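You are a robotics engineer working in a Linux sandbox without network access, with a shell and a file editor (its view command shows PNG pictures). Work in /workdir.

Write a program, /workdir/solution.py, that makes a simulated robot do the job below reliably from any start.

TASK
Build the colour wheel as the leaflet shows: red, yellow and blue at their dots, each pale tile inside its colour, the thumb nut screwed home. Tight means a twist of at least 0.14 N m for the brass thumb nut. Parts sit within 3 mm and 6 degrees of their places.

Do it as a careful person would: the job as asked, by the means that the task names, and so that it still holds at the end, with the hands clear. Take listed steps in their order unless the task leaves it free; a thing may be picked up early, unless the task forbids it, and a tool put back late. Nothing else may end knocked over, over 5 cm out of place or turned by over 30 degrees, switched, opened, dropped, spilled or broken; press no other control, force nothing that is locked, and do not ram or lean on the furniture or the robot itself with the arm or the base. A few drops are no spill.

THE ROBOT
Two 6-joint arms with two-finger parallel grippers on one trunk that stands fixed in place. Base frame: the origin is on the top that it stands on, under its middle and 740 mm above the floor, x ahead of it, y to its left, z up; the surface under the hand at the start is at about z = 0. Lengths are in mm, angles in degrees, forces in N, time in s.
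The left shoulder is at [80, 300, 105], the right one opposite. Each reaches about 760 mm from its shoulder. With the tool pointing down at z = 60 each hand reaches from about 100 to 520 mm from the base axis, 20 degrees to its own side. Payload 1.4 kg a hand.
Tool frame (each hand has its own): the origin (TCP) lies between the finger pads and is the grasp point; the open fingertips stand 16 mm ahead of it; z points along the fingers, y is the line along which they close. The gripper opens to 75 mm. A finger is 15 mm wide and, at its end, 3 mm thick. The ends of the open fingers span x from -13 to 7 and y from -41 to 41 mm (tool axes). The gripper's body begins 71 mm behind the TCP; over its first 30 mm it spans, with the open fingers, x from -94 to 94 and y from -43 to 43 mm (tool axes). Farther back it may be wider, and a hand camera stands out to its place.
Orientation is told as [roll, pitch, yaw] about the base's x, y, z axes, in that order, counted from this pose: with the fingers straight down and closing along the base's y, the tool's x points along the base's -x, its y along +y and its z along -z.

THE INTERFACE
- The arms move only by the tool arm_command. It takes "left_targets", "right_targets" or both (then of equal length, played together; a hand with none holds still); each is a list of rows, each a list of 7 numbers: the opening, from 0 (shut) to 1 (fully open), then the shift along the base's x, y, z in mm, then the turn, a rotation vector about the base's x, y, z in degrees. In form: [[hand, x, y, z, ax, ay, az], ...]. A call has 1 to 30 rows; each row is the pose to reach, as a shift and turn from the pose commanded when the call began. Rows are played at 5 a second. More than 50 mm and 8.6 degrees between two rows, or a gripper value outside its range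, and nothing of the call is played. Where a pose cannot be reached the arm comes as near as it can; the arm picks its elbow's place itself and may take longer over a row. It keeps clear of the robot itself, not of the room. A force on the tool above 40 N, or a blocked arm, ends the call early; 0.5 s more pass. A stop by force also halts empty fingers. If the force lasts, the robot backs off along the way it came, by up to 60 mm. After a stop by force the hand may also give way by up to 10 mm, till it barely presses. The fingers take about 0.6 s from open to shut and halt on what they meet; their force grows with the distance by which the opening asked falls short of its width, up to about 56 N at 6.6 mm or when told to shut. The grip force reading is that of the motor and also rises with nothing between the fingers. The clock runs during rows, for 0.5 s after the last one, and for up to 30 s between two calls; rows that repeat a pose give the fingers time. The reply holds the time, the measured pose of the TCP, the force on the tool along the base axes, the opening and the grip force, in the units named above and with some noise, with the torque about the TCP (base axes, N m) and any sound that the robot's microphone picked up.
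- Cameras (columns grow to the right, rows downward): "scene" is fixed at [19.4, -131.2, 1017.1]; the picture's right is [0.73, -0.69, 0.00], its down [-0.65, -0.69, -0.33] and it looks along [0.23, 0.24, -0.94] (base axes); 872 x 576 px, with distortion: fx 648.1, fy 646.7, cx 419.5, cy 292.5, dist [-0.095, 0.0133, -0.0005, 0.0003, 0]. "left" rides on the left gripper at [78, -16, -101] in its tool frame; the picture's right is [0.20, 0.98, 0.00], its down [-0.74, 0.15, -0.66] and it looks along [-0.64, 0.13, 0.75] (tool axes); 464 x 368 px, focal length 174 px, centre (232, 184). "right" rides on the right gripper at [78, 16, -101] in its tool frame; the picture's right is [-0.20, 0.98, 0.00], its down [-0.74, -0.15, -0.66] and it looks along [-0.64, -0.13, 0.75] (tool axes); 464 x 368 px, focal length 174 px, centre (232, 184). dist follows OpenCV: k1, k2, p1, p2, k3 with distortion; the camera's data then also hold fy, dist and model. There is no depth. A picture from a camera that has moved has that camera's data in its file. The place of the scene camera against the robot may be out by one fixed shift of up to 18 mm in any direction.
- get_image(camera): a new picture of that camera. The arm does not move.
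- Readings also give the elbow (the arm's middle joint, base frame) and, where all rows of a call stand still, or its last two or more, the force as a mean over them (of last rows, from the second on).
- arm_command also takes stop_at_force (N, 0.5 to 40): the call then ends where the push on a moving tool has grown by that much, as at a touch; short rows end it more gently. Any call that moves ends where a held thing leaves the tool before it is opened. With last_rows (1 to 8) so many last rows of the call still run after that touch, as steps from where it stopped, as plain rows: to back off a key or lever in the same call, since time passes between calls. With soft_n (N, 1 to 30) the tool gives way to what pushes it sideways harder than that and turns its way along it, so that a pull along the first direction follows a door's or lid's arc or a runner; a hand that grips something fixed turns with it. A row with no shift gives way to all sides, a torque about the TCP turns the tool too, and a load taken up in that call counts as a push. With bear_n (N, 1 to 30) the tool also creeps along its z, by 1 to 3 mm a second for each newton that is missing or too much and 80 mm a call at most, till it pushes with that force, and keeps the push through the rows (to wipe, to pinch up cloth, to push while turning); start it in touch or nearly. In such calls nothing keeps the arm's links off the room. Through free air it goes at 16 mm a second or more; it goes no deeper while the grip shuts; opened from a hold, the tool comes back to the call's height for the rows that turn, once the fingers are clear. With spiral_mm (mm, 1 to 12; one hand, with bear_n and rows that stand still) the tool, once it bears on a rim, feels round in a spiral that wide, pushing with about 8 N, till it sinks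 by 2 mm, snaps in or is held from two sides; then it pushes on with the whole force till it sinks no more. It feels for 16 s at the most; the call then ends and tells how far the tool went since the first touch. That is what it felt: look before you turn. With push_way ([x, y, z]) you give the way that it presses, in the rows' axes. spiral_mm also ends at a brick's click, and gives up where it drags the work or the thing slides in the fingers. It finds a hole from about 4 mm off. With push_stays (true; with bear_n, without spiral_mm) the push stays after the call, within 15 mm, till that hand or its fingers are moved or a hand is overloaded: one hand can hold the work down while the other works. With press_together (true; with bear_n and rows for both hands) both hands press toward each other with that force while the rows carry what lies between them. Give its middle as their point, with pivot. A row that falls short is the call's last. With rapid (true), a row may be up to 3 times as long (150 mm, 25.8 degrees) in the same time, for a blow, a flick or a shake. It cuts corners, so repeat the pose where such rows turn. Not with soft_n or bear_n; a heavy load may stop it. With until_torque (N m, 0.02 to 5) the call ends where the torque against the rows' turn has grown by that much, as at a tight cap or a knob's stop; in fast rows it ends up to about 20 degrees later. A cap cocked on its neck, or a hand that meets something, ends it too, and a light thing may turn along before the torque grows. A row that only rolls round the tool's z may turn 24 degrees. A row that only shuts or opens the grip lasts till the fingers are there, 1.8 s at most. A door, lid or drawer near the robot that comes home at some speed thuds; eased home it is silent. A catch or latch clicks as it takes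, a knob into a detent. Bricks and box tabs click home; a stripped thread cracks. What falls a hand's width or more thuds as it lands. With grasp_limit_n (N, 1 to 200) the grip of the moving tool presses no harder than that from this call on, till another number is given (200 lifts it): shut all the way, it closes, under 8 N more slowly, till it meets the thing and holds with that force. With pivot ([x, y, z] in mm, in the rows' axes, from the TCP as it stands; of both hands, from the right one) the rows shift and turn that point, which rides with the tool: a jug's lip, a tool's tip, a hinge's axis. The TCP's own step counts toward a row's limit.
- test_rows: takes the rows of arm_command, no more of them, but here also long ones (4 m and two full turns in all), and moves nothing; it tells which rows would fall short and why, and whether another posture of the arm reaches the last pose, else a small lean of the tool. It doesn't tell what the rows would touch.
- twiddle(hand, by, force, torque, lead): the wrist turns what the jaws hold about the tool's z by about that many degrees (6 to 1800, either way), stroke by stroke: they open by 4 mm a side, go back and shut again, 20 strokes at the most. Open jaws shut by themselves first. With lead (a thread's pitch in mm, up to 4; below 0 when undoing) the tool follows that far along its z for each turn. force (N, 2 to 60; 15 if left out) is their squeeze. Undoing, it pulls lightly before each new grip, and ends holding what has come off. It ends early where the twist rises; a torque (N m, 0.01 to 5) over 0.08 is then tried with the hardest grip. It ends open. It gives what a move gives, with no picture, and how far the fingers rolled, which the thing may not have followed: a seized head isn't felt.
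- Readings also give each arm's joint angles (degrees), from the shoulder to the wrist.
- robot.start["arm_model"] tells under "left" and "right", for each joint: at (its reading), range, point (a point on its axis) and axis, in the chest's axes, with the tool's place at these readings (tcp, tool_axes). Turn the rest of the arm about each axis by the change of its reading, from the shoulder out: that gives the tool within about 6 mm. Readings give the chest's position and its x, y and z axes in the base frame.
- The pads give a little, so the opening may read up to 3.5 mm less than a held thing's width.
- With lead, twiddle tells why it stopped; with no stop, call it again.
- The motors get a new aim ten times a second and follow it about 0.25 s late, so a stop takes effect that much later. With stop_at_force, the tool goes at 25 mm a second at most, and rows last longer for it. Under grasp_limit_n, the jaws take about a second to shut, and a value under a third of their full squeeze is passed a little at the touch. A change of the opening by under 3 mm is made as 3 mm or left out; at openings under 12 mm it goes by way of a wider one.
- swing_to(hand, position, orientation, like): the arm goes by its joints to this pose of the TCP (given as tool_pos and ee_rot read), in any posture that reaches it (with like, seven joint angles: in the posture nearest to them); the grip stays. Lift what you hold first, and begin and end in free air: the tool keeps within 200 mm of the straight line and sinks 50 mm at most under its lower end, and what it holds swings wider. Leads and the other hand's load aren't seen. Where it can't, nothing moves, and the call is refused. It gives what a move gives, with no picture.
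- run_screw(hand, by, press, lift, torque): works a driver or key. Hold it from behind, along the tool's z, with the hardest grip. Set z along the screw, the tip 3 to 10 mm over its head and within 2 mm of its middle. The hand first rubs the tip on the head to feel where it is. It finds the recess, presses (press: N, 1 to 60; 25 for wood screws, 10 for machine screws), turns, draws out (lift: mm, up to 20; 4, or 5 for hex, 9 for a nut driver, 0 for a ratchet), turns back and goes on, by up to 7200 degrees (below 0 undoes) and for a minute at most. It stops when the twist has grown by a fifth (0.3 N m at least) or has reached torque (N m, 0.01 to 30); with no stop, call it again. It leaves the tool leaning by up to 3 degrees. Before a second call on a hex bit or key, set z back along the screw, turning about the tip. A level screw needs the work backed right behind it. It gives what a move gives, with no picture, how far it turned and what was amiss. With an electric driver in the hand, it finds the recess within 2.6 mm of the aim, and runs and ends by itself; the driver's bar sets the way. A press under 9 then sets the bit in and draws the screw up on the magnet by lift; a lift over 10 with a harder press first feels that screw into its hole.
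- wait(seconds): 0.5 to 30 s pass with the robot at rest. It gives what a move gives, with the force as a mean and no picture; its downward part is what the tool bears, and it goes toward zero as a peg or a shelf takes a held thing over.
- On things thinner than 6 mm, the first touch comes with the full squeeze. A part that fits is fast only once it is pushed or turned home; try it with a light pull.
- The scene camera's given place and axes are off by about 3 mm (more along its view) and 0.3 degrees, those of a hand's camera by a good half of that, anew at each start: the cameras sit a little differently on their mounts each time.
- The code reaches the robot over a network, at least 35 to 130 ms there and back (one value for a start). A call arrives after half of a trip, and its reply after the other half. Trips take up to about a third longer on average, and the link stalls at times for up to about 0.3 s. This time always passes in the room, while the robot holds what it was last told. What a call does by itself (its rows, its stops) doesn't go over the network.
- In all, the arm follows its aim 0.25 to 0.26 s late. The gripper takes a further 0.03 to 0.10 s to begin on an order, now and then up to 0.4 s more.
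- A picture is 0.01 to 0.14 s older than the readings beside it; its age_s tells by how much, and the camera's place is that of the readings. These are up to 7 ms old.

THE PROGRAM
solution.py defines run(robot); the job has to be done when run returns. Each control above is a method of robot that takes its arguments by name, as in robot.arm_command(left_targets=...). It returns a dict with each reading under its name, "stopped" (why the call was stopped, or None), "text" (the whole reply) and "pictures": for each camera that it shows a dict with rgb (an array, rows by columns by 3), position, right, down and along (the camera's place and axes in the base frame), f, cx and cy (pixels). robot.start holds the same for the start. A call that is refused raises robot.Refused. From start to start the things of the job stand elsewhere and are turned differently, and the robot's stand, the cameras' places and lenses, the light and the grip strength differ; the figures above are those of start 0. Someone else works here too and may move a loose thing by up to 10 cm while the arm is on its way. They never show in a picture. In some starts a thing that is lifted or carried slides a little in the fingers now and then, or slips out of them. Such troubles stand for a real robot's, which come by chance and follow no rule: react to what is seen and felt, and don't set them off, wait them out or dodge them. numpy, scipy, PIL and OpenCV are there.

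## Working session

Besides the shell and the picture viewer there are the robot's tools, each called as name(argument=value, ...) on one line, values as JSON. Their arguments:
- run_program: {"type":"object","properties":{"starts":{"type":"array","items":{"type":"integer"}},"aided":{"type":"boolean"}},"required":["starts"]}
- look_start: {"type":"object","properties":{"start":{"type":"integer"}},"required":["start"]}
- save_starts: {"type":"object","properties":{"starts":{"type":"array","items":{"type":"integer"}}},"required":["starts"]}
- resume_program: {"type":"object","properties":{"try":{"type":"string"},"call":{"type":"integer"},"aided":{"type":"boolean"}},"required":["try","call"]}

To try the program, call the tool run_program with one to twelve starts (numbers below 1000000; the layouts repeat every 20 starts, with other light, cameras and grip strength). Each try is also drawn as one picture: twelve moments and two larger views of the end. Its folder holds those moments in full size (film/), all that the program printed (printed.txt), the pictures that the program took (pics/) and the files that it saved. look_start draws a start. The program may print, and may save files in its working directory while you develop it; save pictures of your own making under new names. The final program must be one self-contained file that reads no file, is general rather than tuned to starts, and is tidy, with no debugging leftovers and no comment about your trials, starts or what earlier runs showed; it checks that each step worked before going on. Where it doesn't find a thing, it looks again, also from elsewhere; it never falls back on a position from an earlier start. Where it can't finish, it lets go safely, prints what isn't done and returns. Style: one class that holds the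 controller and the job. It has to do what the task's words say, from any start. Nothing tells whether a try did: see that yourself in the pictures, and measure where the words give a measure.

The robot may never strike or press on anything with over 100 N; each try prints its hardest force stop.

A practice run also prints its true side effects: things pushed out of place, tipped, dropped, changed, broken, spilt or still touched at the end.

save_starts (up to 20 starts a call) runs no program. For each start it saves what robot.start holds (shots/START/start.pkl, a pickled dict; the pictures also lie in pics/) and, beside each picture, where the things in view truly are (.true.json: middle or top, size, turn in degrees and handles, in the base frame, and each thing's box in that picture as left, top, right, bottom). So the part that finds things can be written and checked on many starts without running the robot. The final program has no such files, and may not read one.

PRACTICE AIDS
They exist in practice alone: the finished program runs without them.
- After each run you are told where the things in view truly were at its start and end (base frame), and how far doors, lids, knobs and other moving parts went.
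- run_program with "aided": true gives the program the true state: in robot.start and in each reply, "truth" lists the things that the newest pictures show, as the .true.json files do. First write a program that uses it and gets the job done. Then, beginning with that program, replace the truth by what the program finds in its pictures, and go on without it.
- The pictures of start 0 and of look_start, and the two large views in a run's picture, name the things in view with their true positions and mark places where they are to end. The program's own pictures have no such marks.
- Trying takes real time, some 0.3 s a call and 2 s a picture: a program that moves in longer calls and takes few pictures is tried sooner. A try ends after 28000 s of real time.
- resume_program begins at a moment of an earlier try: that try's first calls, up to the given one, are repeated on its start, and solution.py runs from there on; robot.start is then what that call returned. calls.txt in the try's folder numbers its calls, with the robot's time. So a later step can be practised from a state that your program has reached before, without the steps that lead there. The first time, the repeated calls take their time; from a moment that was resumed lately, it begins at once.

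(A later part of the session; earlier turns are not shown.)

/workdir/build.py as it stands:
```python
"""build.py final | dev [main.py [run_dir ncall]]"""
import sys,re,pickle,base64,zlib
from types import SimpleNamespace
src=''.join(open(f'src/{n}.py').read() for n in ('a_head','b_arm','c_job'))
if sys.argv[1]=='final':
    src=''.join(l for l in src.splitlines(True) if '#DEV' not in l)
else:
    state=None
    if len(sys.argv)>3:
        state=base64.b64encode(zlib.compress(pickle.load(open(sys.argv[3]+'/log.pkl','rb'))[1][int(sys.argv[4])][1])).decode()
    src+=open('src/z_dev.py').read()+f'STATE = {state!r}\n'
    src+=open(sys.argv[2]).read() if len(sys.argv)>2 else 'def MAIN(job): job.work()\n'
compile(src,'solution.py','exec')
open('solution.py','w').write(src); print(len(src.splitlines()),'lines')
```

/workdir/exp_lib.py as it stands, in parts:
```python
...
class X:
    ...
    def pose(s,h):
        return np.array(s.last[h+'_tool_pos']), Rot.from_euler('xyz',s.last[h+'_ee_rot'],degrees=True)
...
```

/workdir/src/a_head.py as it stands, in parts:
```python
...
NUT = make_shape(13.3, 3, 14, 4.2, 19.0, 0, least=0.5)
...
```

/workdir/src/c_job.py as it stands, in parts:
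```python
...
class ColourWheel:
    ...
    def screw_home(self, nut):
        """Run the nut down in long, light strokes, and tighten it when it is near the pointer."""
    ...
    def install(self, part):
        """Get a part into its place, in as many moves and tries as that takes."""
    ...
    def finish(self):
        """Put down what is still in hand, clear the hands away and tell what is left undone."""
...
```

```bash
cd /workdir && sed -n 401,900p src/c_job.py
```

```text
        """Look over the tray on this arm's side of the board."""
        middle = arm.board[1, 3] + arm.sign * 265
        arm.opening = OPEN
        for x, y, lean in ((380, -50, 0), (250, -50, -12), (250, 50, -12), (380, 50, 0)):
            self.travel(arm, upright(x, middle + arm.sign * y, 90, 0, lean * DEG))
            self.recognise(arm, self.look(arm))

    def search(self, part):
        """Look for a part all over the table, first near where it was last; then once more, as if it had fallen."""
        self.note('SEARCH', part.name)  #DEV
        places = [part.near] + [np.array([x, y]) for x in (200, 310, 420) for y in range(-480, 481, 120)]
        places.sort(key=lambda place: np.linalg.norm(place - part.near))
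        for fallen, (x, y) in product((part.fallen or part.shape.lie is not None, True), places):
            arm, part.fallen = self.arms[int(y < 0)], fallen
            view = self.peer_at(arm, (x + 20, y))
            self.recognise(arm, view)
            if fallen and not part.seen:
                self.recognise_fallen(arm, view, part)
            if fallen and part.seen and part is self.nut:
                self.examine(arm, part)
            if part.seen:
                return
        raise RuntimeError(f"the {part.name} can't be found")

    # -------------------------------------------------------------------------------------- planning

    def strain(self, arm, tool):
        """How awkward a tool pose is: near a joint's limit, the arm's base, the mast, the post or the leaflet."""
        corners, post = carry(tool, BODY), carry(inverse(tool), raised([arm.board[:2, 3]], POST_Z))
        from_base, from_mast = (np.linalg.norm(corners[:, :2] - xy, axis=1).min() for xy in (arm.points[0, :2], 0))
        if from_base < 80 or from_mast < 60 or (np.hypot(*post[0, :2]) > 10 and clearance(post, 20) < 8):
            return np.inf
        room = leeway(arm, joints_for(arm, tool))
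        if room < 3.5 * DEG:
            return np.inf
        overhang = (corners[:, 0] - 0.55 * corners[:, 2]).max() - self.far + 10
        return (7 * DEG / room) ** 2 + max(0, 100 - from_base) / 4 + max(0, overhang) / 5

    def crowding(self, arm, part, tool):
        """How awkward it is for the open fingers that the knobs and the pointer on the board are so near."""
        points = [np.zeros((0, 3))]
        for other in self.parts:
            if other.placed:
                shape, pose = other.shape, inverse(tool) @ arm.board @ other.seat
                points.append(carry(pose, raised(circle(12) * shape.radius, shape.top)))
                points += [carry(pose, raised(shape.points, shape.face))] if shape is POINTER else []
        room = clearance(np.vstack(points), 2 * part.shape.radius + 11)
        return np.inf if room < -3 else 3 * max(0, 5 - room)

    def best_move(self, part, source, targets, entry, upright_only=False):
        """The cheapest (cost, arm, grasp, target) that takes a part from a pose to one of an arm's targets."""
        best = (np.inf, None, None, None)
        for arm in self.arms:
            for grasp, cost in grasps_of(part.shape):
                if cost >= best[0] or (cost and upright_only):
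                    break
                cost += 3 * sum(side == arm.side and np.linalg.norm(turn_of(failed @ inverse(grasp))) < 25 * DEG
                                for side, failed in part.failures)
                cost += self.strain(arm, source @ grasp)
                cost += self.crowding(arm, part, source @ grasp) if part.fallen else 0
                for target in targets(arm):
                    total = cost
                    for pose in (target @ entry, target):
                        total += self.strain(arm, pose @ grasp) / 2 if total < best[0] else 0
                    if total < best[0]:
                        best = (total, arm, grasp, target)
        return best

    def free_spot(self, part, yaw):
        """A pose with this yaw on the bare table between the arms, and the room that a part has there."""
        obstacles = [((0, 0), 60), (self.arms[0].board[:2, 3], BOARD_RADIUS)] + [(xy, 70) for xy in self.homes]
        obstacles += [(other.seen.pose[:2, 3], other.shape.span) for other in self.parts
                      if other.seen and other is not part]
        places = np.array(list(product(np.arange(100, self.far - 100, 10), range(-120, 121, 10))))
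        outlines = places[:, None] + carry(level_pose(0, 0, 0, yaw), raised(part.shape.points[::3], 0))[:, :2]
        room = np.min([np.linalg.norm(outlines - xy, axis=2).min(1) - radius for xy, radius in obstacles], axis=0)
        best = np.argmax(np.minimum(room, 35) - np.linalg.norm(places - (210, 0), axis=1) / 20)
        return level_pose(*places[best], 0, yaw), room[best]

    def plan(self, part):
        """The arm, grasp and target for a part's next move, and the step that ends it: in its place, or on the way."""
        def direct(source):
            return self.best_move(part, source, lambda arm: alike_poses(part.shape, arm.board @ part.seat),
                                  entry_of(part), part.shape is NUT)

        if part.shape.lie is not None:
            return self.plan_turn(part)
        lying, deliver = levelled(part.seen.pose), self.insert
        cost, *move = (np.inf,) if part.fallen else direct(lying)
        for yaw in np.arange(0, part.shape.period or 1e-3, np.pi / 6):
            spot, room = self.free_spot(part, yaw)
            onward = 3.5 + max(0, 20 - room) / 2
            onward += direct(spot)[0] if onward + 0.5 < cost else np.inf
            if onward < cost:
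                stops = alike_poses(part.shape, spot)
                first, *way = self.best_move(part, lying, lambda arm: stops, pose_of((0, 0, 15)))
                if first + onward < cost:
                    cost, move, deliver = first + onward, way, self.set_down
        if cost == np.inf:
            raise RuntimeError(f"the {part.name} is out of reach")
        self.note('PLAN', part.name, move[0].side, 'cost', cost, 'yaw', yaw_of(move[1] @ DOWN) / DEG, 'lean', tilt_of(move[1]) / DEG, 'relay', deliver == self.set_down, move[2][:2, 3])  #DEV
        return (*move, deliver)

    def plan_turn(self, nut):
        """The same for a nut that isn't upright: to the middle of an emptied tray, or a quarter turn there."""
        def strain(arm, pose):
            return self.strain(arm, pose @ first) + self.strain(arm, pose @ last)

        first, last = (upright(0, 0, z, 0, lean * DEG) @ pose_of((0, 0, 4 - TIP)) for z, lean in nut.shape.stroke)
        lying, spots = levelled(nut.seen.pose), {}
        for arm in self.arms:
            x, y = np.mean([xy for xy in self.homes if arm.sign * (xy[1] - arm.board[1, 3]) > 0], axis=0)
            poses = [level_pose(x - 30, y, TRAY_Z, yaw * DEG) for yaw in range(0, 360, 10)]
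            spots[arm.side] = [pose for pose in poses if strain(arm, pose) < 1]
            pose = min(alike_poses(nut.shape, lying), key=lambda pose: strain(arm, pose))
            if gap(pose, poses[0]) < 35 and strain(arm, pose) < 4:
                self.note('PLAN turn', arm.side, _shape_name(nut.shape), strain(arm, pose), yaw_of(pose) / DEG)  #DEV
                nut.seen.pose = pose
                return arm, first, pose @ last @ inverse(first), self.turn_over
        cost, *move = self.best_move(nut, lying, lambda arm: spots[arm.side], pose_of((0, 0, 15)))
        if cost == np.inf:
            raise RuntimeError("the thumb nut is out of reach")
        self.note('PLAN to turn', move[0].side, _shape_name(nut.shape), cost, move[2][:2, 3], yaw_of(move[2]) / DEG)  #DEV
        return (*move, self.set_down)

    # -------------------------------------------------------------------------------------- handling

    def refit(self, view, part, slack):
        """Bring a lying part's pose up to date if it is still there, give or take the slack."""
        thing, play = part.seen, ASKEW if part.fallen else FLAT
        steps = {0, -slack, slack}
        fit = max((fit_edges(view, part.shape, moved(thing.pose, shift), (8, 8, *play, 8), (6, 4, 2.5, 1.5, 1.5))
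                   for shift in product(steps, steps, steps if part.fallen else [0])), key=share_of)
        glares = part.shape.lie is not None     # the nut's flat faces do, to a hand that leans back
        colour = thing.colours[0] if glares else colour_of(view, part.shape, fit.pose)
        self.note('refit', fit.share, fit.count, offset_of(inverse(thing.pose) @ fit.pose)[:3], 'z', fit.pose[2, 3], 'tilt', tilt_of(fit.pose) / DEG, colour[0], colour_misfit(part, [colour]))  #DEV
        self.log('fit', part.shape, fit)  #DEV
        if fit.share < part.shape.least or fit.count < 30 or colour_misfit(part, [colour]) > 25:
            return False
        thing.pose, thing.colours = fit.pose if part.fallen else levelled(fit.pose), thing.colours + [colour]
        return True

    def approach(self, arm, part, grasp):
        """Bring the open fingers just above a part's grip, following it in pictures. False if it isn't there."""
        def above(height):
            return moved(levelled(thing.pose) @ grasp, (0, 0, height))

        thing = part.seen
        arm.opening, part.near = 2 * part.shape.radius + 11, thing.pose[:2, 3]
        self.travel(arm, above(32))
        view = self.look(arm)
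        if not self.refit(view, part, 9):
            self.note('MOVED', part.name)  #DEV
            part.seen = None
            self.recognise(arm, view)
            return False
        if gap(self.tool(arm), above(32)) > 7:
            self.ease_to(arm, above(28))
        for tolerance in (2.5, 2.5, 4):
            self.ease_to(arm, above(8))
            self.refit(self.look(arm), part, 0)
            if gap(self.tool(arm), above(8)) < tolerance:
                self.share_out()
                return part.seen is thing
        self.note('NO APPROACH')  #DEV
        return False

    def pick(self, arm, part, grasp):
        """Feel for the height of a part that the fingers are above, and lift it. False if that fails."""
        shape, lying = part.shape, levelled(part.seen.pose)
        resting = moved(grasp, (0, 0, -carry(grasp, FINGER)[:, 2].min() if shape.hole else 0))
        touched = self.touch_down(arm, lying @ resting)
        felt = self.tool(arm)[2, 3] - resting[2, 3]
        if felt > lying[2, 3] + (12 if part.fallen else 7):
            self.note('BLOCKED', felt - lying[2, 3])  #DEV
            return False
        if touched:
            lying[2, 3] = felt
        if shape.hole or not touched:
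            self.ease_to(arm, lying @ grasp)
        self.set_jaws(arm, 0, grasp_limit_n=200)
        self.held, self.taken = part, inverse(self.tool(arm)) @ lying
        self.note('shut', self.width(arm), 'touched', touched, 'z', lying[2, 3], 'seen', part.seen.pose[2, 3], 'off', (grasp @ self.taken)[:3, 3])  #DEV
        self.taken[1, 3] = 0
        self.grip = self.taken
        if self.holding(arm):
            part.misses = []
            self.rise(arm, 30)
            if self.check_grip(arm, self.look(arm)):
                return True
        self.let_go(arm)
        return False

    def holding(self, arm):
        """Whether the jaws are as wide as the part in hand."""
        return abs(self.width(arm) + 1.5 - 2 * self.held.shape.radius) < 4

    def let_go(self, arm):
        """Open the jaws a little and draw them up; a part that they no longer hold counts as fallen."""
        part, pose = self.held, self.tool(arm) @ self.grip
        part.near, part.seen.pose = pose[:2, 3], levelled(pose, min(TRAY_Z, pose[2, 3]))
        part.fallen, self.held = not self.holding(arm), None
        if part.fallen:
            self.note('LOST', part.name, self.width(arm), pose[:3, 3])  #DEV
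            print(f"The {part.name} isn't in the fingers.")
            part.seen = None
        self.set_jaws(arm, 2 * part.shape.radius + 11)
        self.rise(arm, 30)

    def check_grip(self, arm, view):
        """Measure how the held part sits in the fingers, and hide it in the view. False if it's gone."""
        shape, tool = self.held.shape, self.tool(arm)
        if not self.holding(arm):
            return False
        fit = max((fit_edges(view, shape, tool @ pose_of((shift, 0, 0)) @ self.grip, (3, 0.5, 0.3, 0.4, 0.4, 6),
                             prior=tool @ self.taken, axes=tool) for shift in (0, -2.5, 2.5)), key=share_of)
        loose = max((fit_edges(view, shape, tool @ pose_of((0, 0, dz)) @ self.grip, (2, 0.5, 5, 1, 8, 6), (6, 4, 2.5, 1.5, 1.5), tool @ self.taken, tool) for dz in (0, 5)), key=share_of)  #DEV
        self.log('fit', shape, fit)  #DEV
        self.note('grip', fit.share, fit.count, 'change', offset_of(inverse(tool @ self.taken) @ fit.pose) / [1, 1, 1, DEG, DEG, DEG], 'at', (inverse(tool) @ fit.pose)[:3, 3], 'loose', loose.share, (inverse(tool) @ loose.pose)[:3, 3], turn_of(inverse(tool) @ loose.pose @ inverse(self.taken)) / DEG, 'true', self.truth(self.held, fit.pose))  #DEV
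        self.grip = inverse(tool) @ fit.pose
        hide(view, shape, fit.pose, 3)
        return True

    def hand_for(self, pose):
        """The tool pose that holds the part in this pose."""
        return pose @ inverse(self.grip)

    def held_offset(self, arm, pose):
        """How far the held part is from a pose, in that pose's axes."""
        return offset_of(inverse(pose) @ self.tool(arm) @ self.grip)

    def set_down(self, arm, target):
        """Leave the held part in this pose on the table or a tray. False if it fell."""
        part = self.held
        if self.holding(arm):
            self.travel(arm, self.hand_for(moved(target, (0, 0, 15))))
        if self.holding(arm):
            self.touch_down(arm, self.hand_for(target))
        self.let_go(arm)
        return not part.fallen

    def turn_over(self, arm, target):
        """Set the nut down nearly a quarter turn on, from where it tips into its next posture. False if it fell."""
        nut, lying = self.held, self.held.seen.pose
        if self.set_down(arm, target):
            nut.shape = nut.seen.shape = nut.shape.turned
            nut.seen.pose = lying
        return not nut.fallen

    def line_up(self, arm, entry):
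        """Hold the part at a pose in the board's frame, going by pictures that show both. False if that fails."""
        for _ in range(8):
            goal = self.hand_for(arm.board @ entry)
            if not self.holding(arm) or leeway(arm, joints_for(arm, goal)) < 2 * DEG:
                return False
            high = gap(goal, self.tool(arm)) > 15
            if high:
                self.travel(arm, at_height(goal, max(goal[2, 3] + 8, self.cruising_height(arm, goal))))
            else:
                if self.tool(arm)[2, 3] > goal[2, 3] + 20:
                    self.travel(arm, moved(goal, (0, 0, 8)))
                self.ease_to(arm, goal)
            view = self.look(arm)
            if not self.check_grip(arm, view):
                return False
            if not self.find_board(arm, view):
                self.seek_board(arm)
                continue
            miss = self.held_offset(arm, arm.board @ entry)
            self.note('lineup', miss / [1, 1, 1, DEG, DEG, DEG])  #DEV
            if not high and np.hypot(*miss[:2]) < 1.8:
                break
        return np.linalg.norm(self.held_offset(arm, arm.board @ entry)[:3]) < 5

    def tip_in(self, arm, seat):
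        """Dip a tile's inner edge into its pocket, slide it against the inner wall and lay it flat."""
        self.ease_along(arm, [(self.hand_for(seat @ tipped(*place)), seat[:3, :3] @ (-inward, 0, -down), rows)
                              for *place, inward, down, rows in TIPPING[1:]], 6)
        self.note('TIPPED', self.held.name, self.held_offset(arm, seat) / [1, 1, 1, DEG, DEG, DEG])  #DEV
        return self.held_offset(arm, seat)[2] < 2.5

    def slip_on(self, arm, seat):
        """Feel a part onto the post in a small spiral and lower it. The nut stops at the thread unless overturned."""
        def leg(x, y, z, rows, push=0.0):
            return self.hand_for(seat @ pose_of((x, y, z))), (0, 0, -push), rows

        top = entry_of(self.held)[2, 3] - HOVER
        spiral = np.c_[fan(0, 4 * np.pi, 11) * np.linspace(2, 4.5, 11)[:, None], top - np.linspace(4, 7, 11)]
        self.ease_along(arm, [leg(0, 0, top - 4, 6), *(leg(*place, 2) for place in spiral), leg(0, 0, top - 10, 5)], 6)
        self.note('SLIPPED', self.held.name, top, self.held_offset(arm, seat) / [1, 1, 1, DEG, DEG, DEG])  #DEV
        sunk = top - self.held_offset(arm, seat)[2]
        if self.held.shape is NUT and sunk < 6.5:
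            return sunk > 3.2
        if sunk < 4:
            return False
        self.ease_along(arm, [leg(0, 0, top / 3, 6), leg(0, 0, 0, 6, 2.5)], 6)
        self.note('LOWERED', self.held.name, self.held_offset(arm, seat) / [1, 1, 1, DEG, DEG, DEG])  #DEV
        down = self.held_offset(arm, seat)[2] < 3
        if self.held.shape is not NUT:
            return down
        if down and self.holding(arm):
            self.held.shape = self.held.seen.shape = OVERTURNED
        return not down

    def insert(self, arm, target):
        """Bring the held part to its seat and leave it there. False if it was put back or fell."""
        part = self.held
        seat = inverse(arm.board) @ target
        for _ in range(2):
            if part.shape is OVERTURNED or not self.line_up(arm, seat @ entry_of(part)):
                break
            if (self.slip_on if part.shape.hole else self.tip_in)(arm, arm.board @ seat) and self.holding(arm):
                self.let_go(arm)
                part.seen, part.placed = None, part.shape is NUT or self.seated(arm, part)
                part.fallen = not part.placed
                return part.placed
            self.rise(arm, entry_of(part)[2, 3] - self.held_offset(arm, arm.board @ seat)[2], 4)
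        self.note('PUT BACK', part.name)  #DEV
        self.set_down(arm, part.seen.pose)
        return False

    def seated(self, arm, part):
        """Whether the part that was just let go is seen in its place."""
        view = self.look_at_board(arm)
        fit = fit_edges(view, part.shape, arm.board @ part.seat, (1, 1, 0.3, 0.3, 0.3, 1.5), (2.5, 1.5, 1.5))
        self.log('fit', part.shape, fit)  #DEV
        self.note('seated', part.name, fit.share, fit.count, offset_of(inverse(arm.board @ part.seat) @ fit.pose) / [1, 1, 1, DEG, DEG, DEG], colour_misfit(part, [colour_of(view, part.shape, fit.pose)]), 'NOT SEATED' if fit.share <= 0.35 else '')  #DEV
        return fit.share > 0.35

    # -------------------------------------------------------------------------------------- screwing

    def nut_hand(self, arm, yaw, height):
        """The tool pose that grips the nut when that stands so high above its seat."""
        return upright(*arm.board[:2, 3], LATTICE_Z + self.nut.seat[2, 3] + height + NUT.grip_z + 3, yaw)

    def longest_stroke(self, arm):
        """The longest run of clockwise yaws, up to a good half turn, through which an arm can turn the nut."""
        runs = [[]]
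        for yaw in bearing(arm, arm.board) + np.arange(119, -120, -7) * DEG:
            free = all(self.strain(arm, self.nut_hand(arm, yaw, height)) < 6 for height in (0, 10))
            runs.append(runs[-1] + [yaw] if free else [])
        return max(runs, key=len)[-29:]

    def nut_height(self, arm, estimate):
        """How high the nut stands above its seat, sought near an estimate; that itself if a picture doesn't tell."""
        view = self.look(arm)
        if not self.find_board(arm, view):
            return estimate
        seat = levelled(arm.board) @ self.nut.seat
        fit = max((fit_edges(view, NUT, moved(seat, (0, 0, z)), (0.3, 0.3, 3, 0.3, 0.3, 1), (2.5, 1.5, 1.5))
                   for z in (estimate - 2, estimate, estimate + 2)), key=share_of)
        self.log('fit', NUT, fit)  #DEV
        self.note('NUT seen', fit.share, fit.count, (inverse(seat) @ fit.pose)[:3, 3])  #DEV
        return fit.pose[2, 3] - seat[2, 3] if fit.share > NUT.least else estimate

    def swing_round_nut(self, arm, yaw, height):
        """Bring the open fingers round the nut at this yaw."""
        goal, here = self.nut_hand(arm, yaw, height), self.tool(arm)
        arm.opening = 2 * NUT.radius + 12
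        if gap(goal, here) > 5 or here[2, 3] > goal[2, 3] + 12:
            self.travel(arm, moved(goal, (0, 0, 20)))
            self.look_at_board(arm)
            self.travel(arm, self.nut_hand(arm, yaw, height + 20))
        else:
            heading = bearing(arm, arm.board)
            start = heading + wrap(yaw_of(here @ DOWN) - heading)
            yaws = np.linspace(start, yaw, int(abs(yaw - start) / (7.5 * DEG)) + 2)
            self.play(arm, [joints_leaning(arm, self.nut_hand(arm, step, height)) for step in yaws])
        self.ease_to(arm, self.nut_hand(arm, yaw, height))

    def turn_nut(self, arm, yaws, height, push):
        """Turn the gripped nut through these yaws while bearing down on it. Gives the twist that is read."""
        path = [joints_pushing(arm, self.nut_hand(arm, yaw, height), np.array([0, 0, -push])) for yaw in yaws]
        self.play(arm, path + path[-1:] * 2)
        self.note('nut turned', yaw_of(self.tool(arm) @ DOWN) / DEG, self.width(arm), self.reply[arm.side + '_force'], self.reply[arm.side + '_ft_torque'], (inverse(self.nut_hand(arm, yaws[-1], height)) @ self.tool(arm))[:3, 3])  #DEV
        return self.reply[arm.side + "_ft_torque"][2]

    def tighten(self, arm, stroke, height, twists):
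        """One stroke in small steps, pressing the board down so that it stays put. True if the nut got tight.

        The twists read so far are nearly all the wrist's own friction, so only what exceeds their median counts.
        """
        self.turn_nut(arm, stroke[:1], height, 5)
        tight = False
        for yaw in np.arange(stroke[0], stroke[-1], -3.5 * DEG):
            twists.append(self.turn_nut(arm, [yaw], height, 10))
            beyond = np.array(twists[-5:]) - np.median(twists)
            tight = beyond[-1] > TIGHT + 0.16 or beyond.mean() > TIGHT + 0.08
            if tight or self.reply["stopped"] or self.width(arm) < 2 * NUT.radius - 4:
                break
        hand = self.tool(arm)
        self.play(arm, [joints_pushing(arm, hand, np.array([0, 0, -push])) for push in (8, 6, 4, 2, 0, 0)])
        self.note('NUT tight', tight, beyond, np.median(twists))  #DEV
        return tight

    def screw_home(self, nut):
        """Run the nut down in long, light strokes, and tighten it when it is near the pointer."""
        arm, stroke = max(((arm, self.longest_stroke(arm)) for arm in self.arms), key=lambda pair: len(pair[1]))
        self.note('NUT stroke', arm.side, len(stroke))  #DEV
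        if len(stroke) < 3:
            raise RuntimeError("the thumb nut is out of reach")
        drop = PITCH * (stroke[0] - stroke[-1]) / (2 * np.pi)
        height, expected, twists, tight = 8.0, 10.0, [], False
        while not tight and expected > -10:
            self.swing_round_nut(arm, stroke[0], height)
            height, expected = self.nut_height(arm, max(0, height - drop)), expected - drop
            last = min(height, expected) < drop + 0.7
            if last: self.checkpoint('tighten')  #DEV
            self.set_jaws(arm, 0, grasp_limit_n=45 if last else 15)
            nut.placed = abs(self.width(arm) - 2 * NUT.radius) < 4
            if nut.placed and last:
                tight = self.tighten(arm, stroke, height, twists)
            elif nut.placed:
                twists.append(self.turn_nut(arm, stroke, height, 1.5))
            self.set_jaws(arm, 2 * NUT.radius + 12)
            if not nut.placed:
                nut.fallen, height = True, 8.0
                self.install(nut)
        self.rise(arm, 25)
        self.tight = tight and self.nut_height(arm, height) < 2.5

    # --------------------------------------------------------------------------------------- the job

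    def install(self, part):
        """Get a part into its place, in as many moves and tries as that takes."""
        for _ in range(20):
            if not part.seen:
                self.search(part)
            if part.shape is NUT and min(gap(part.seen.pose, arm.board) for arm in self.arms) < 5:
                part.seen, part.placed = None, True     # it fell onto the post
                return
            arm, grasp, target, deliver = self.plan(part)
            lying = part.seen.pose
            if not (self.approach(arm, part, grasp) and self.pick(arm, part, grasp) and deliver(arm, target)):
                print(f"The {part.name} needs another try.")
                part.failures.append((arm.side, grasp))
                part.misses.append(lying)
            elif part.placed:
                return
        raise RuntimeError(f"the {part.name} doesn't go into its place")

    def prepare(self):
        """Calibrate the arms, and find the board and every part."""
        for arm in self.arms:
            self.calibrate(arm)
            self.survey(arm)
        for part in self.parts:
            if not part.seen:
                self.search(part)
        self.homes = [part.seen.pose[:2, 3] for part in self.parts if part.seen]
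        self.far = sorted(x for x, _ in self.homes)[-2] + 45
        self.share_out()

    def assemble(self):
        """Put the parts in place in the leaflet's order, and screw the nut home."""
        for part in self.parts:
            if part.placed: continue  #DEV
            self.checkpoint('before ' + part.name)  #DEV
            self.install(part)
        self.checkpoint('nut on')  #DEV
        self.screw_home(self.nut)

    def finish(self):
        """Put down what is still in hand, clear the hands away and tell what is left undone."""
        for arm in self.arms:
            if not arm.parked:
                with suppress(self.robot.Refused):
                    if self.held:
                        self.set_down(arm, levelled(self.held.seen.pose))
                    self.park(arm)
        undone = [f"the {part.name} isn't in its place" for part in self.parts if not part.placed]
        undone += [] if self.tight else ["the thumb nut isn't tight"]
        print("Not done: " + "; ".join(undone) if undone else "The colour wheel is built and its nut is tight.")

    def work(self):
        """Do the whole job."""
        try:
            self.prepare()
            self.assemble()
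        except (RuntimeError, self.robot.Refused) as trouble:
            print("Stopped:", trouble)
            self.note('FAIL', trouble)  #DEV
        finally:
            self.finish()


def run(robot):
    ColourWheel(robot).work()
```

```bash
cd /workdir && ls tmp runs && cat tmp/glib.py tmp/g2.py && cat tmp/chaos.py && cat tmp/crop.py && cat sm.py
```

```text
runs:
002_start17
003_start0
004_start13
004_start6
005_start2
005_start5
006_start0
006_start1
006_start9
007_start0
007_start1
007_start13
007_start9
008_start0
008_start1
008_start13
008_start2
008_start3
008_start9
009_start1
010_start1
011_start1
012_start24
012_start25
012_start27
012_start28
012_start30
012_start31
012_start32
012_start34
012_start35
012_start36
012_start38
012_start39
013_start20
013_start22
013_start26
013_start29
013_start33
013_start37
014_start21
014_start23
014_start44
014_start46
014_start49
014_start57
015_start60
015_start61
015_start62
015_start63
015_start64
015_start65
015_start66
015_start67
015_start68
015_start69
015_start72
015_start77
016_start67
017_start100
017_start104
017_start107
017_start110
017_start111
017_start112
017_start113
017_start114
017_start115
017_start116
017_start118
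017_start119
018_start10015
018_start1007
018_start11004
018_start12000
018_start2017
018_start3001
018_start4002
018_start5003
018_start6005
018_start7006
018_start8008
018_start9009
019_start12000
019_start3001
020_start3001
021_start3001
022_start3001
023_start3001
024_start12000
025_start12000
026_start20010
026_start21011
026_start22012
026_start23013
026_start24014
026_start25016
026_start26018
026_start27019
026_start28000
026_start29004
026_start30001
026_start31007
027_start3001
028_start3001
029_start3001

tmp:
104.png
112.png
a.png
all.txt
b.png
cal.pkl
cd.pkl
cd2.pkl
chaos.py
crop.py
final_018.py
final_026.py
g1.py
g2.py
glib.py
h_left.png
h_right.png
lagF.py
lagrange.py
leaf.png
lf.py
m0.png
m12.png
m16.png
m4.png
m8.png
nh.py
notes.txt
poses.pkl
s0.png
s1.png
sheet.py
slip.py
snd.py
t1.py
t2.py
t3.py
t4.py
t5.py
t6.py
t7.py
t8.py
t9.py
tp0.txt
tp1.txt
tp2.txt
tp3.txt
unused.py
x
def nut_truth(job):
    T = job.robot.truth or []
    T = T.get('things', []) if isinstance(T, dict) else T
    return next((t for t in T if 'nut' in t['name']), None)
def shots(job, arm, xy, n=5):
    t = None
    for k in range(n):
        d = job.rng.uniform(-70, 70, 2) if k else np.zeros(2)
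        arm.opening = OPEN
        tool = job.viewpoint(arm, level_pose(xy[0] + 20 + d[0], xy[1] + d[1], 0, 0), 0, -8 * DEG, 90)
        job.travel(arm, at_height(tool, max(90, job.cruising_height(arm, tool))))
        view = job.look(arm); t = nut_truth(job) or t
        job.note('SHOT', str(t))
        if t and k == 0: xy = t['centre'][:2]; first = view
    return t, view
def set_from_truth(job, arm, nut, t):
    tilt = t['tilt'] if np.isscalar(t['tilt']) else np.linalg.norm(t['tilt'])
    shape = NUT if tilt < 45 else ON_EDGE if tilt < 135 else OVERTURNED
    x, y = t['centre'][:2]
    tool = job.viewpoint(arm, level_pose(x - 20, y, 0, 0), 0, -8 * DEG, 75)
    job.travel(arm, tool); view = job.look(arm); job.note('SHOT', str(t))
    fits = [fit_edges(view, shape, level_pose(x + dx, y + dy, t['foot_top_z'][0], yaw * DEG), (8, 8, *FLAT, 15), (6, 4, 2.5, 1.5, 1.5))
            for yaw in (range(0, 360, 20) if shape is ON_EDGE else [0]) for dx in (-5, 0, 5) for dy in (-5, 0, 5)]
    fit = max(fits, key=share_of); fit.shape, fit.worth, fit.colours = shape, fit.share, [colour_of(view, shape, fit.pose)]
    job.log('fit', shape, fit); job.note('TRUTHFIT', _shape_name(shape), fit.share, fit.count, fit.pose[:3, 3], yaw_of(fit.pose) / DEG, fit.colours[0][0])
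    nut.shape, nut.seen, nut.fallen = shape, fit, False
def step(job, nut):
    arm, grasp, target, deliver = job.plan(nut)
    ok = job.approach(arm, nut, grasp) and job.pick(arm, nut, grasp) and deliver(arm, target)
    job.note('STEP', ok, _shape_name(nut.shape))
    return arm
def nut_truth(job):
    T = job.robot.truth or []
    T = T.get('things', []) if isinstance(T, dict) else T
    return next((t for t in T if 'nut' in t['name']), None)
def shots(job, arm, xy, n=5):
    t = None
    for k in range(n):
        d = job.rng.uniform(-70, 70, 2) if k else np.zeros(2)
        arm.opening = OPEN
        tool = job.viewpoint(arm, level_pose(xy[0] + 20 + d[0], xy[1] + d[1], 0, 0), 0, -8 * DEG, 90)
        job.travel(arm, at_height(tool, max(90, job.cruising_height(arm, tool))))
        view = job.look(arm); t = nut_truth(job) or t
        job.note('SHOT', str(t))
        if t and k == 0: xy = t['centre'][:2]; first = view
    return t, view
def set_from_truth(job, arm, nut, t):
    tilt = t['tilt'] if np.isscalar(t['tilt']) else np.linalg.norm(t['tilt'])
    shape = NUT if tilt < 45 else ON_EDGE if tilt < 135 else OVERTURNED
    x, y = t['centre'][:2]
    tool = job.viewpoint(arm, level_pose(x - 20, y, 0, 0), 0, -8 * DEG, 75)
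    job.travel(arm, tool); view = job.look(arm); job.note('SHOT', str(t))
    fits = [fit_edges(view, shape, level_pose(x + dx, y + dy, t['foot_top_z'][0], yaw * DEG), (8, 8, *FLAT, 15), (6, 4, 2.5, 1.5, 1.5))
            for yaw in (range(0, 360, 20) if shape is ON_EDGE else [0]) for dx in (-5, 0, 5) for dy in (-5, 0, 5)]
    fit = max(fits, key=share_of); fit.shape, fit.worth, fit.colours = shape, fit.share, [colour_of(view, shape, fit.pose)]
    job.log('fit', shape, fit); job.note('TRUTHFIT', _shape_name(shape), fit.share, fit.count, fit.pose[:3, 3], yaw_of(fit.pose) / DEG, fit.colours[0][0])
    nut.shape, nut.seen, nut.fallen = shape, fit, False
def step(job, nut):
    arm, grasp, target, deliver = job.plan(nut)
    ok = job.approach(arm, nut, grasp) and job.pick(arm, nut, grasp) and deliver(arm, target)
    job.note('STEP', ok, _shape_name(nut.shape))
    return arm

def hands(z0, a0, z1, a1, yaw=0):
    return [upright(0, 0, z, yaw * DEG, lean * DEG) @ pose_of((0, 0, 4 - TIP)) for z, lean in ((z0, a0), (z1, a1))]
def spoil(job, arm, nut, x, y, drop=False):
    first, last = hands(9.5, -40, 14.5, 47) if nut.shape is NUT else hands(13.5, -38, 13, 42, 180)
    if drop: first, last = hands(9.5, -40, 50, 80)
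    nut.seen.pose = min(alike_poses(nut.shape, levelled(nut.seen.pose)), key=lambda p: job.strain(arm, p @ first))
    spot = min(alike_poses(NUT, level_pose(x - 10, y, TRAY_Z, 0)), key=lambda p: job.strain(arm, p @ last) + abs(wrap(yaw_of(p) - yaw_of(nut.seen.pose))))
    if not (job.approach(arm, nut, first) and job.pick(arm, nut, first)): job.note('no pick')
    elif drop: job.travel(arm, spot @ last); job.let_go(arm)
    else: job.set_down(arm, spot @ last @ inverse(first))
def MAIN(job):
    nut = job.parts[-1]; arm = job.arms[int(nut.seen.pose[1, 3] < job.arms[0].board[1, 3])]
    x, y = np.mean([xy for xy in job.homes if arm.sign * (xy[1] - arm.board[1, 3]) > 0], axis=0)
    back = False; tries = 0
    c, a, grasp, target = job.best_move(nut, levelled(nut.seen.pose), lambda a: alike_poses(NUT, level_pose(x - 10, y, TRAY_Z, 0)), pose_of((0, 0, 15)))
    job.approach(a, nut, grasp) and job.pick(a, nut, grasp) and job.set_down(a, target)
    for rnd in range(10):
        back = nut.shape is OVERTURNED or (back and nut.shape is not NUT)
        job.checkpoint('round %d %s' % (rnd, _shape_name(nut.shape)))
        if back: step(job, nut); tries = 0
        else: spoil(job, arm, nut, x, y, nut.shape is NUT and tries >= 2); tries += 1
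        t, view = shots(job, arm, (x - 30, y), 1)
        if t is None: break
        if t['tilt'] > 20: shots(job, arm, t['centre'][:2], 5)
        set_from_truth(job, arm, nut, t)
def MAIN(job):
    job.robot.drop = 0.07; job.shift = 0.05
    job.work()
"""crop.py run : crops round the true nut in every picture"""
import sys,pickle,glob
exec(open('src/a_head.py').read()+open('src/b_arm.py').read())
def loadall(run):
    ev,st,hist=pickle.load(open(f'runs/{run}/log.pkl','rb'))
    files=sorted(f for f in glob.glob(f'runs/{run}/pics/*.png') if 'scene' not in f and not f.split('/')[-1].startswith('000_'))
    views=[e for e in ev if e[0]=='view']
    files=files[-len(views):]; hist=hist[-len(views):]
    out=[]
    for e,f,T in zip(views,files,hist):
        T=T or []; T=T.get('things',[]) if isinstance(T,dict) else T
        t=next((t for t in T if 'nut' in t['name']),None)
        rgb=cv2.imread(f)[...,::-1].copy()
        out.append(SimpleNamespace(n=e[1],side=e[2],rgb=rgb,t=t,tool=e[5],width=e[6],view=make_view(dict(e[3],rgb=rgb),e[4],e[5],e[6]+1,e[3]['white']),fits=[x[2:] for x in ev if x[0]=='fit' and x[1]==e[1]]))
    return out
if __name__=='__main__':
    V=loadall(sys.argv[1]); ims=[]
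    N=[int(a) for a in sys.argv[2:] if a[0]!='-']
    for v in V:
        if v.t is None or (N and v.n not in N): continue
        u=project(v.view,np.array(v.t['centre'],float)); h=32
        im=cv2.getRectSubPix(v.rgb,(2*h,2*h),tuple(map(float,u))); s=160/(2*h) if not N else 320/(2*h)
        im=cv2.resize(im,None,fx=s,fy=s,interpolation=cv2.INTER_CUBIC)
        if '-m' in sys.argv:
            for f in v.fits:
                if f[0]:
                    P=project(v.view,carry(f[1],part_edges(globals()[f[0]],carry(inverse(f[1]),v.view.pose[:3,3]))[0]))
                    for p in (P-u+h)*s-.5: cv2.circle(im,tuple(np.round(p*8).astype(int)),9,(0,255,255),-1,cv2.LINE_AA,3)
        cv2.putText(im,f"{v.n} t{v.t['tilt']}",(3,14),0,.5,(255,0,0),1); ims.append(im)
    cols=8 if not N else 4
    ims+=[ims[0]*0]*(-len(ims)%cols)
    cv2.imwrite('tmp/a.png',np.vstack([np.hstack(ims[k:k+cols]) for k in range(0,len(ims),cols)])[...,::-1])
"""sm.py run-prefix : summary of the logs"""
import sys,glob,re,numpy as np
for d in sorted(glob.glob(f'runs/{sys.argv[1]}*')):
    L=open(d+'/notes.txt').read().splitlines()
    nums=lambda l:[float(x) for x in re.findall(r'-?\d+\.\d+',l[l.index('['):])]
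    T=[(l,nums(l)) for l in L if 'TIPPED' in l]
    print('==',d,L[-1][:40],'tips',len(T),'z',' '.join('%.1f'%n[2] for l,n in T))
    for l,n in T:
        if n[2]>2: print('  ',l[:130])
    for l in L:
        if re.search(r'SEARCH|LOST|STOPPED|relay True|TEXT|NUT tight|SLID|FAIL|Error|MOVED|PUT BACK|SEEK|DROP|SHIFT|NOT SEATED|BLOCKED|SWAP|NO APP',l): print('  ',l[:170])
    sh=lambda k:[float(l.split(k+' ')[1].split()[0]) for l in L if ' '+k+' ' in l and re.search(r'p\d+ '+k+' ',l)]
    print('   min shares: refit %.2f grip %.2f board %.2f'%tuple(min(sh(k)+[1]) for k in('refit','grip','board')),'lineups',sum('lineup' in l for l in L),'plans',sum('PLAN' in l for l in L),'board count',min([int(l.split('board ')[1].split()[1]) for l in L if re.search(r'p\d+ board ',l)]+[999]))
```

```bash
cd /workdir && ls runs/029_start3001 && grep -n "CHECKPOINT" runs/029_start3001/notes.txt runs/019_start3001/notes.txt | tail -12; for r in runs/015_start* runs/019_start12000 runs/018_start*; do [ -f $r/notes.txt ] && (echo $r; grep -h "CHECKPOINT before thumb\|PLAN thumb" $r/notes.txt | head -3); done
```

```text
calls.txt
film
film.png
log.pkl
notes.txt
pics
printed.txt
solution.py
runs/019_start3001/notes.txt:187: 386.9 c167 p61 CHECKPOINT before pale blue tile
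runs/019_start3001/notes.txt:208: 433.7 c188 p68 CHECKPOINT before pale yellow tile
runs/019_start3001/notes.txt:227: 472.3 c206 p74 CHECKPOINT before pale red tile
runs/019_start3001/notes.txt:246: 511.8 c224 p80 CHECKPOINT before pale purple tile
runs/019_start3001/notes.txt:265: 547.6 c241 p86 CHECKPOINT before pale green tile
runs/019_start3001/notes.txt:288: 589.2 c261 p93 CHECKPOINT before pale orange tile
runs/019_start3001/notes.txt:315: 644.2 c285 p101 CHECKPOINT before spacer
runs/019_start3001/notes.txt:341: 692.7 c307 p108 CHECKPOINT before pointer
runs/019_start3001/notes.txt:363: 740.7 c328 p114 CHECKPOINT before thumb nut
runs/019_start3001/notes.txt:381: 785.7 c347 p119 CHECKPOINT nut on
runs/019_start3001/notes.txt:427:1003.9 c433 p131 CHECKPOINT tighten
runs/019_start3001/notes.txt:490:1088.8 c498 p132 CHECKPOINT tighten
runs/015_start60
 966.1 c419 p132 CHECKPOINT before thumb nut
 966.1 c419 p132 PLAN thumb nut right cost 3.94 yaw -90.00 lean 0.00 relay True [210.00 0.00]
1009.1 c434 p135 PLAN thumb nut left cost 0.33 yaw 135.00 lean 0.00 relay False [372.78 115.67]
runs/015_start61
 747.9 c336 p118 CHECKPOINT before thumb nut
 747.9 c336 p118 PLAN thumb nut right cost 0.28 yaw 75.00 lean 0.00 relay False [280.03 17.52]
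runs/015_start62
 799.4 c361 p122 CHECKPOINT before thumb nut
 799.4 c361 p122 PLAN thumb nut right cost 1.31 yaw -75.00 lean 0.00 relay False [255.66 107.74]
runs/015_start63
 721.9 c319 p110 CHECKPOINT before thumb nut
 721.9 c319 p110 PLAN thumb nut right cost 0.46 yaw 90.00 lean 0.00 relay False [330.20 -4.85]
runs/015_start64
 852.9 c386 p123 CHECKPOINT before thumb nut
 852.9 c386 p123 PLAN thumb nut right cost 3.72 yaw -90.00 lean 0.00 relay True [210.00 0.00]
 894.4 c402 p126 PLAN thumb nut left cost 0.12 yaw 150.00 lean 0.00 relay False [345.68 107.15]
runs/015_start65
 721.0 c323 p113 CHECKPOINT before thumb nut
 721.0 c323 p113 PLAN thumb nut right cost 0.17 yaw 75.00 lean 0.00 relay False [273.02 19.75]
runs/015_start66
 706.5 c320 p111 CHECKPOINT before thumb nut
 706.5 c320 p111 PLAN thumb nut right cost 0.24 yaw 75.00 lean 0.00 relay False [274.54 50.50]
runs/015_start67
1001.6 c459 p150 CHECKPOINT before thumb nut
1001.6 c459 p150 PLAN thumb nut right cost 0.24 yaw -120.00 lean 0.00 relay False [330.06 -104.90]
runs/015_start68
 803.5 c361 p121 CHECKPOINT before thumb nut
 803.5 c361 p121 PLAN thumb nut right cost 2.31 yaw 90.00 lean 0.00 relay False [321.28 88.60]
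runs/015_start69
 705.8 c318 p110 CHECKPOINT before thumb nut
 705.8 c318 p110 PLAN thumb nut right cost 0.43 yaw -90.00 lean 0.00 relay False [358.54 -4.71]
runs/015_start72
 859.3 c380 p122 CHECKPOINT before thumb nut
 859.3 c380 p122 PLAN thumb nut right cost 3.84 yaw -90.00 lean 0.00 relay True [210.00 0.00]
 905.3 c396 p125 PLAN thumb nut left cost 0.23 yaw -30.00 lean 0.00 relay False [366.39 56.82]
runs/015_start77
 696.6 c313 p108 CHECKPOINT before thumb nut
 696.6 c313 p108 PLAN thumb nut right cost 0.18 yaw 75.00 lean 0.00 relay False [250.88 52.87]
runs/019_start12000
1002.7 c418 p132 CHECKPOINT before thumb nut
1002.7 c418 p132 PLAN thumb nut right cost 3.94 yaw -90.00 lean 0.00 relay True [210.00 0.00]
1048.6 c433 p135 PLAN thumb nut left cost 0.33 yaw 135.00 lean 0.00 relay False [373.42 116.80]
```

```bash
cd /workdir && grep -n CHECKPOINT runs/029_start3001/notes.txt; cat > tmp/g3.py <<'EOF'
def MAIN(job):
    nut = job.nut
    nut.near = nut.seen.pose[:2, 3] + (25, 30); nut.seen = None; nut.fallen = True; nut.shape = NUT
    job.install(nut)
    job.screw_home(nut)
    job.finish()
EOF
python3 build.py dev tmp/g3.py runs/029_start3001 401
```

```text
10: 780.5 c344 p117 CHECKPOINT round 0 NUT
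28: 837.2 c373 p127 CHECKPOINT round 1 ON_EDGE
46: 887.0 c401 p137 CHECKPOINT round 2 OVERTURNED
65: 934.9 c428 p147 CHECKPOINT round 3 ON_EDGE
79: 971.1 c445 p152 CHECKPOINT round 4 NUT
89: 995.7 c456 p156 CHECKPOINT round 5 NUT
100:1022.7 c468 p160 CHECKPOINT round 6 NUT
111:1050.4 c480 p164 CHECKPOINT round 7 NUT
123:1078.3 c493 p169 CHECKPOINT round 8 NUT
137:1109.0 c508 p175 CHECKPOINT round 9 NUT
1616 lines
```

resume_program(try="029_start3001", call=401, aided=true)

```text
start 3001: the program ran to its end; ended at 1267 s after 166 calls; force stops 0; side effects: none; picture: runs/030_start3001/film.png
truly, at the start (base frame, mm): colour wheel board middle [339.0, -5.0, 34.0], turned -91.0 degrees; large red tile middle [333.0, -225.0, 18.0], turned -77.0 degrees; large orange tile middle [442.0, 314.0, 18.0], turned -111.0 degrees; large yellow tile middle [264.0, 343.0, 18.0], turned 71.0 degrees; large green tile middle [235.0, -233.0, 18.0], turned -91.0 degrees; large blue tile middle [349.0, 325.0, 18.0], turned -85.0 degrees; large purple tile middle [433.0, -216.0, 18.0], turned 101.0 degrees; small pale red tile middle [238.0, 226.0, 18.0], turned -69.0 degrees; small pale orange tile middle [312.0, -321.0, 18.0], turned 10.0 degrees; small pale yellow tile middle [382.0, -313.0, 18.0], turned -165.0 degrees; small pale green tile middle [370.0, 208.0, 18.0], turned -119.0 degrees; small pale blue tile middle [242.0, -328.0, 18.0], turned -15.0 degrees; small pale purple tile middle [305.0, 214.0, 18.0], turned 61.0 degrees; wooden spacer middle [437.0, 192.0, 16.0], turned -99.0 degrees; black pointer middle [303.0, -380.0, 11.0], turned -85.0 degrees; brass thumb nut middle [447.0, -346.0, 11.0], turned 95.0 degrees
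truly, at the end (base frame, mm): colour wheel board middle [338.0, -6.0, 34.0], turned -91.0 degrees; large red tile middle [413.0, -9.0, 25.0], turned -91.0 degrees; large orange tile middle [374.0, -71.0, 25.0], turned -151.0 degrees; large yellow tile middle [300.0, -70.0, 25.0], turned 149.0 degrees; large green tile middle [263.0, -5.0, 25.0], turned 88.0 degrees; large blue tile middle [302.0, 59.0, 25.0], turned 28.0 degrees; large purple tile middle [376.0, 57.0, 25.0], turned -32.0 degrees; small pale red tile middle [375.0, -6.0, 25.0], turned -91.0 degrees; small pale orange tile middle [356.0, -39.0, 25.0], turned -150.0 degrees; small pale yellow tile middle [319.0, -38.0, 25.0], turned 149.0 degrees; small pale green tile middle [301.0, -6.0, 25.0], turned 89.0 degrees; small pale blue tile middle [320.0, 26.0, 25.0], turned 29.0 degrees; small pale purple tile middle [357.0, 25.0, 25.0], turned -32.0 degrees; wooden spacer middle [338.0, -6.0, 31.0], turned -104.0 degrees; black pointer middle [338.0, -6.0, 50.0], turned -151.0 degrees; brass thumb nut middle [338.0, -6.0, 65.0], turned -136.0 degrees
The colour wheel is built and its nut is tight.
time 1266.7 placed 15
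```

```bash
cd /workdir && cut -c1-230 runs/030_start3001/notes.txt | grep -v "ease miss\|nut turned" | head -120
```

```text
 887.1 c401 p137 SEARCH thumb nut
 889.6 c403 p138   saw thumb nut 0.64 [321.48 -296.72 5.91] -0.00 [42.00 0.75 0.54 0.00] 0.11 
 901.4 c409 p141   posture? NUT 0.79 0.70 [321.91 -299.74 3.81] [-1.99 9.20 -0.15] 0.01
 901.4 c409 p141   posture? ON_EDGE 0.72 0.58 [321.98 -301.52 0.56] [-13.94 -7.91 -124.21] 0.04
 901.4 c409 p141   posture? OVERTURNED 0.76 0.74 [323.95 -298.76 4.45] [0.14 1.62 0.00] 0.00
 901.4 c409 p141   posture? NUT 0.82 0.68 [322.74 -297.03 5.54] [-10.75 -8.23 0.12] 0.02
 901.4 c409 p141   posture? ON_EDGE 0.56 0.45 [321.98 -296.47 -2.79] [11.16 -6.32 117.05] 0.10
 901.4 c409 p141   posture? OVERTURNED 0.74 0.71 [323.28 -298.65 2.64] [-1.61 -2.61 0.01] 0.02
 901.4 c409 p141   posture? NUT 0.79 0.78 [321.90 -298.36 1.29] [-0.59 0.37 -0.00] 0.01
 901.4 c409 p141   posture? ON_EDGE 0.66 0.65 [323.06 -298.25 -2.00] [0.75 0.08 -175.45] 0.06
 901.4 c409 p141   posture? OVERTURNED 0.79 0.77 [323.17 -298.75 1.62] [-1.06 0.92 -0.00] 0.02
 901.4 c409 p141 EXAMINED OVERTURNED [323.17 -298.75 1.62] true dz -1.9 tilt 180 at [327.0, -296.0, 11.0] yaw 42.0
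 901.4 c409 p141 PLAN turn right OVERTURNED 0.23 -60.00
 907.4 c411 p142 refit 0.84 106 [-2.35 -1.40 -1.90] z -0.28 tilt 4.35 [41.55 0.77 0.43 0.00] 0.02
 911.4 c413 p143 refit 0.88 105 [-0.84 1.00 1.51] z 1.21 tilt 3.72 [41.55 0.77 0.43 0.00] 0.02
 918.3 c416 p143 shut 26.20 touched True z 2.19 seen 1.21 off [1.13 -0.01 0.18]
 920.0 c418 p144 grip 0.89 71 change [-0.78 -0.55 0.30 -1.83 -0.08 -2.83] at [-4.02 -0.56 17.77] loose 0.88 [-4.70 -0.57 18.97] [0.10 0.50 2.30] true dz 2.4 tilt 179 at [326.0, -297.0, 35.0] yaw 43.0
 930.4 c422 p144 PLAN turn right ON_EDGE 0.21 -60.00
 934.7 c424 p145 refit 0.88 104 [2.49 -1.34 -0.04] z 1.17 tilt 0.80 [41.55 0.77 0.43 0.00] 0.02
 938.3 c426 p146 refit 0.89 104 [-0.88 0.50 0.62] z 1.79 tilt 0.63 [41.55 0.77 0.43 0.00] 0.02
 945.5 c429 p146 shut 26.00 touched True z 2.36 seen 1.79 off [0.44 -0.57 2.51]
 947.1 c431 p147 grip 0.97 62 change [-0.91 -0.01 0.47 0.14 -0.33 0.23] at [-4.85 -0.01 21.35] loose 0.94 [-5.39 -0.04 21.84] [-0.04 -0.99 -0.12] true dz 5.1 tilt 90 at [325.0, -297.0, 43.0] yaw 31.0
 957.5 c435 p147 PLAN thumb nut right cost 0.31 yaw 150.00 lean 0.00 relay False [337.77 -4.57]
 965.0 c437 p148 refit 0.77 75 [-2.62 1.67 0.05] z 1.84 tilt 0.11 [41.50 0.80 0.45 0.00] 0.03
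 968.8 c439 p149 refit 0.79 76 [-1.23 0.25 -0.11] z 1.73 tilt 0.17 [41.01 0.85 0.29 0.00] 0.60
 975.7 c442 p149 shut 26.20 touched True z 2.74 seen 1.73 off [-0.19 0.75 0.12]
 977.4 c444 p150 grip 0.77 48 change [1.03 0.08 -0.13 -0.13 -0.10 -0.16] at [0.31 -0.59 19.01] loose 0.76 [-0.46 -0.73 20.47] [-0.23 0.76 -0.01] true dz 1.0 tilt 0 at [319.0, -294.0, 36.0] yaw 17.0
 985.6 c447 p151 grip 0.82 49 change [1.45 -0.39 -0.01 -0.05 0.07 0.07] at [0.91 -0.40 18.89] loose 0.81 [0.46 -0.41 19.32] [-0.42 -0.77 -0.02] true dz 0.7 tilt 0 at [340.0, -7.0, 98.0] yaw -136.0
 985.6 c447 p151 board 0.99 150 [337.08 -3.81 19.35] [-0.27 -0.05 -1.17]
 985.6 c447 p151 lineup [-2.49 1.10 15.94 -0.02 0.15 0.53]
 989.0 c449 p152 grip 0.80 49 change [1.47 -0.39 0.05 -0.12 0.07 0.04] at [0.92 -0.40 18.83] loose 0.79 [1.25 -0.26 18.30] [-0.62 0.02 -0.03] true dz 0.0 tilt 1 at [339.0, -6.0, 82.0] yaw -136.0
 989.0 c449 p152 board 1.00 141 [337.57 -3.98 19.38] [-0.08 0.00 -1.20]
 989.0 c449 p152 lineup [-1.10 -0.26 -0.41 0.47 0.21 0.19]
 998.3 c451 p152 SLIPPED thumb nut 12.00 [0.29 -0.44 6.86 -0.62 0.13 -0.20]
1000.9 c453 p152 NUT stroke right 29
1008.7 c456 p153 board 0.98 173 [338.01 -5.18 20.55] [0.18 0.03 -0.75]
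1014.2 c459 p154 board 0.99 155 [339.02 -5.67 20.87] [0.14 0.04 -0.99]
1014.2 c459 p154 NUT seen 0.86 70 [-0.07 -0.16 7.68]
1034.4 c467 p155 board 1.00 149 [338.46 -5.82 20.82] [0.14 0.04 -0.99]
1034.4 c467 p155 NUT seen 0.72 75 [0.11 0.02 7.26]
1055.0 c475 p156 board 1.00 148 [338.61 -5.61 20.96] [0.20 0.01 -0.98]
1055.0 c475 p156 NUT seen 0.76 72 [0.05 -0.01 6.39]
1075.3 c483 p157 board 1.00 148 [338.50 -5.77 20.87] [0.21 -0.06 -0.98]
1075.3 c483 p157 NUT seen 0.82 72 [0.12 -0.03 5.90]
1095.8 c491 p158 board 1.00 148 [338.33 -5.71 21.04] [0.20 -0.04 -0.99]
1095.8 c491 p158 NUT seen 0.80 74 [0.03 0.00 4.97]
1116.2 c499 p159 board 1.00 147 [337.96 -5.72 20.81] [0.18 -0.05 -0.95]
1116.2 c499 p159 NUT seen 0.86 72 [0.01 -0.01 4.29]
1136.5 c507 p160 board 1.00 146 [337.99 -5.42 20.86] [0.18 -0.06 -0.94]
1136.5 c507 p160 NUT seen 0.80 71 [0.12 -0.00 3.88]
1157.0 c515 p161 board 1.00 147 [337.60 -5.80 20.88] [0.15 -0.02 -0.96]
1157.0 c515 p161 NUT seen 0.82 71 [0.11 0.16 3.33]
1177.5 c523 p162 board 1.00 146 [337.69 -5.38 21.22] [0.20 -0.02 -0.97]
1177.5 c523 p162 NUT seen 0.81 75 [0.06 -0.04 2.57]
1198.1 c531 p163 board 0.99 149 [337.83 -5.93 21.15] [0.18 0.00 -1.04]
1198.1 c531 p163 NUT seen 0.83 76 [0.03 0.11 1.93]
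1218.2 c539 p164 board 1.00 147 [338.00 -5.75 21.02] [0.19 -0.05 -1.03]
1218.2 c539 p164 NUT seen 0.83 72 [0.11 0.01 1.41]
1238.6 c547 p165 board 0.99 147 [337.97 -6.16 20.74] [0.15 -0.02 -1.12]
1238.6 c547 p165 NUT seen 0.70 76 [0.15 0.17 0.94]
1238.6 c547 p165 CHECKPOINT tighten
1258.9 c563 p165 NUT tight True [0.16 0.06 0.12 0.24 0.35] 0.10
1261.9 c566 p166 board 1.00 144 [336.98 -6.38 20.48] [0.05 0.07 -1.14]
1261.9 c566 p166 NUT seen 0.70 74 [0.32 0.15 0.78]
1266.7 c567 p166 END real 349.65
```

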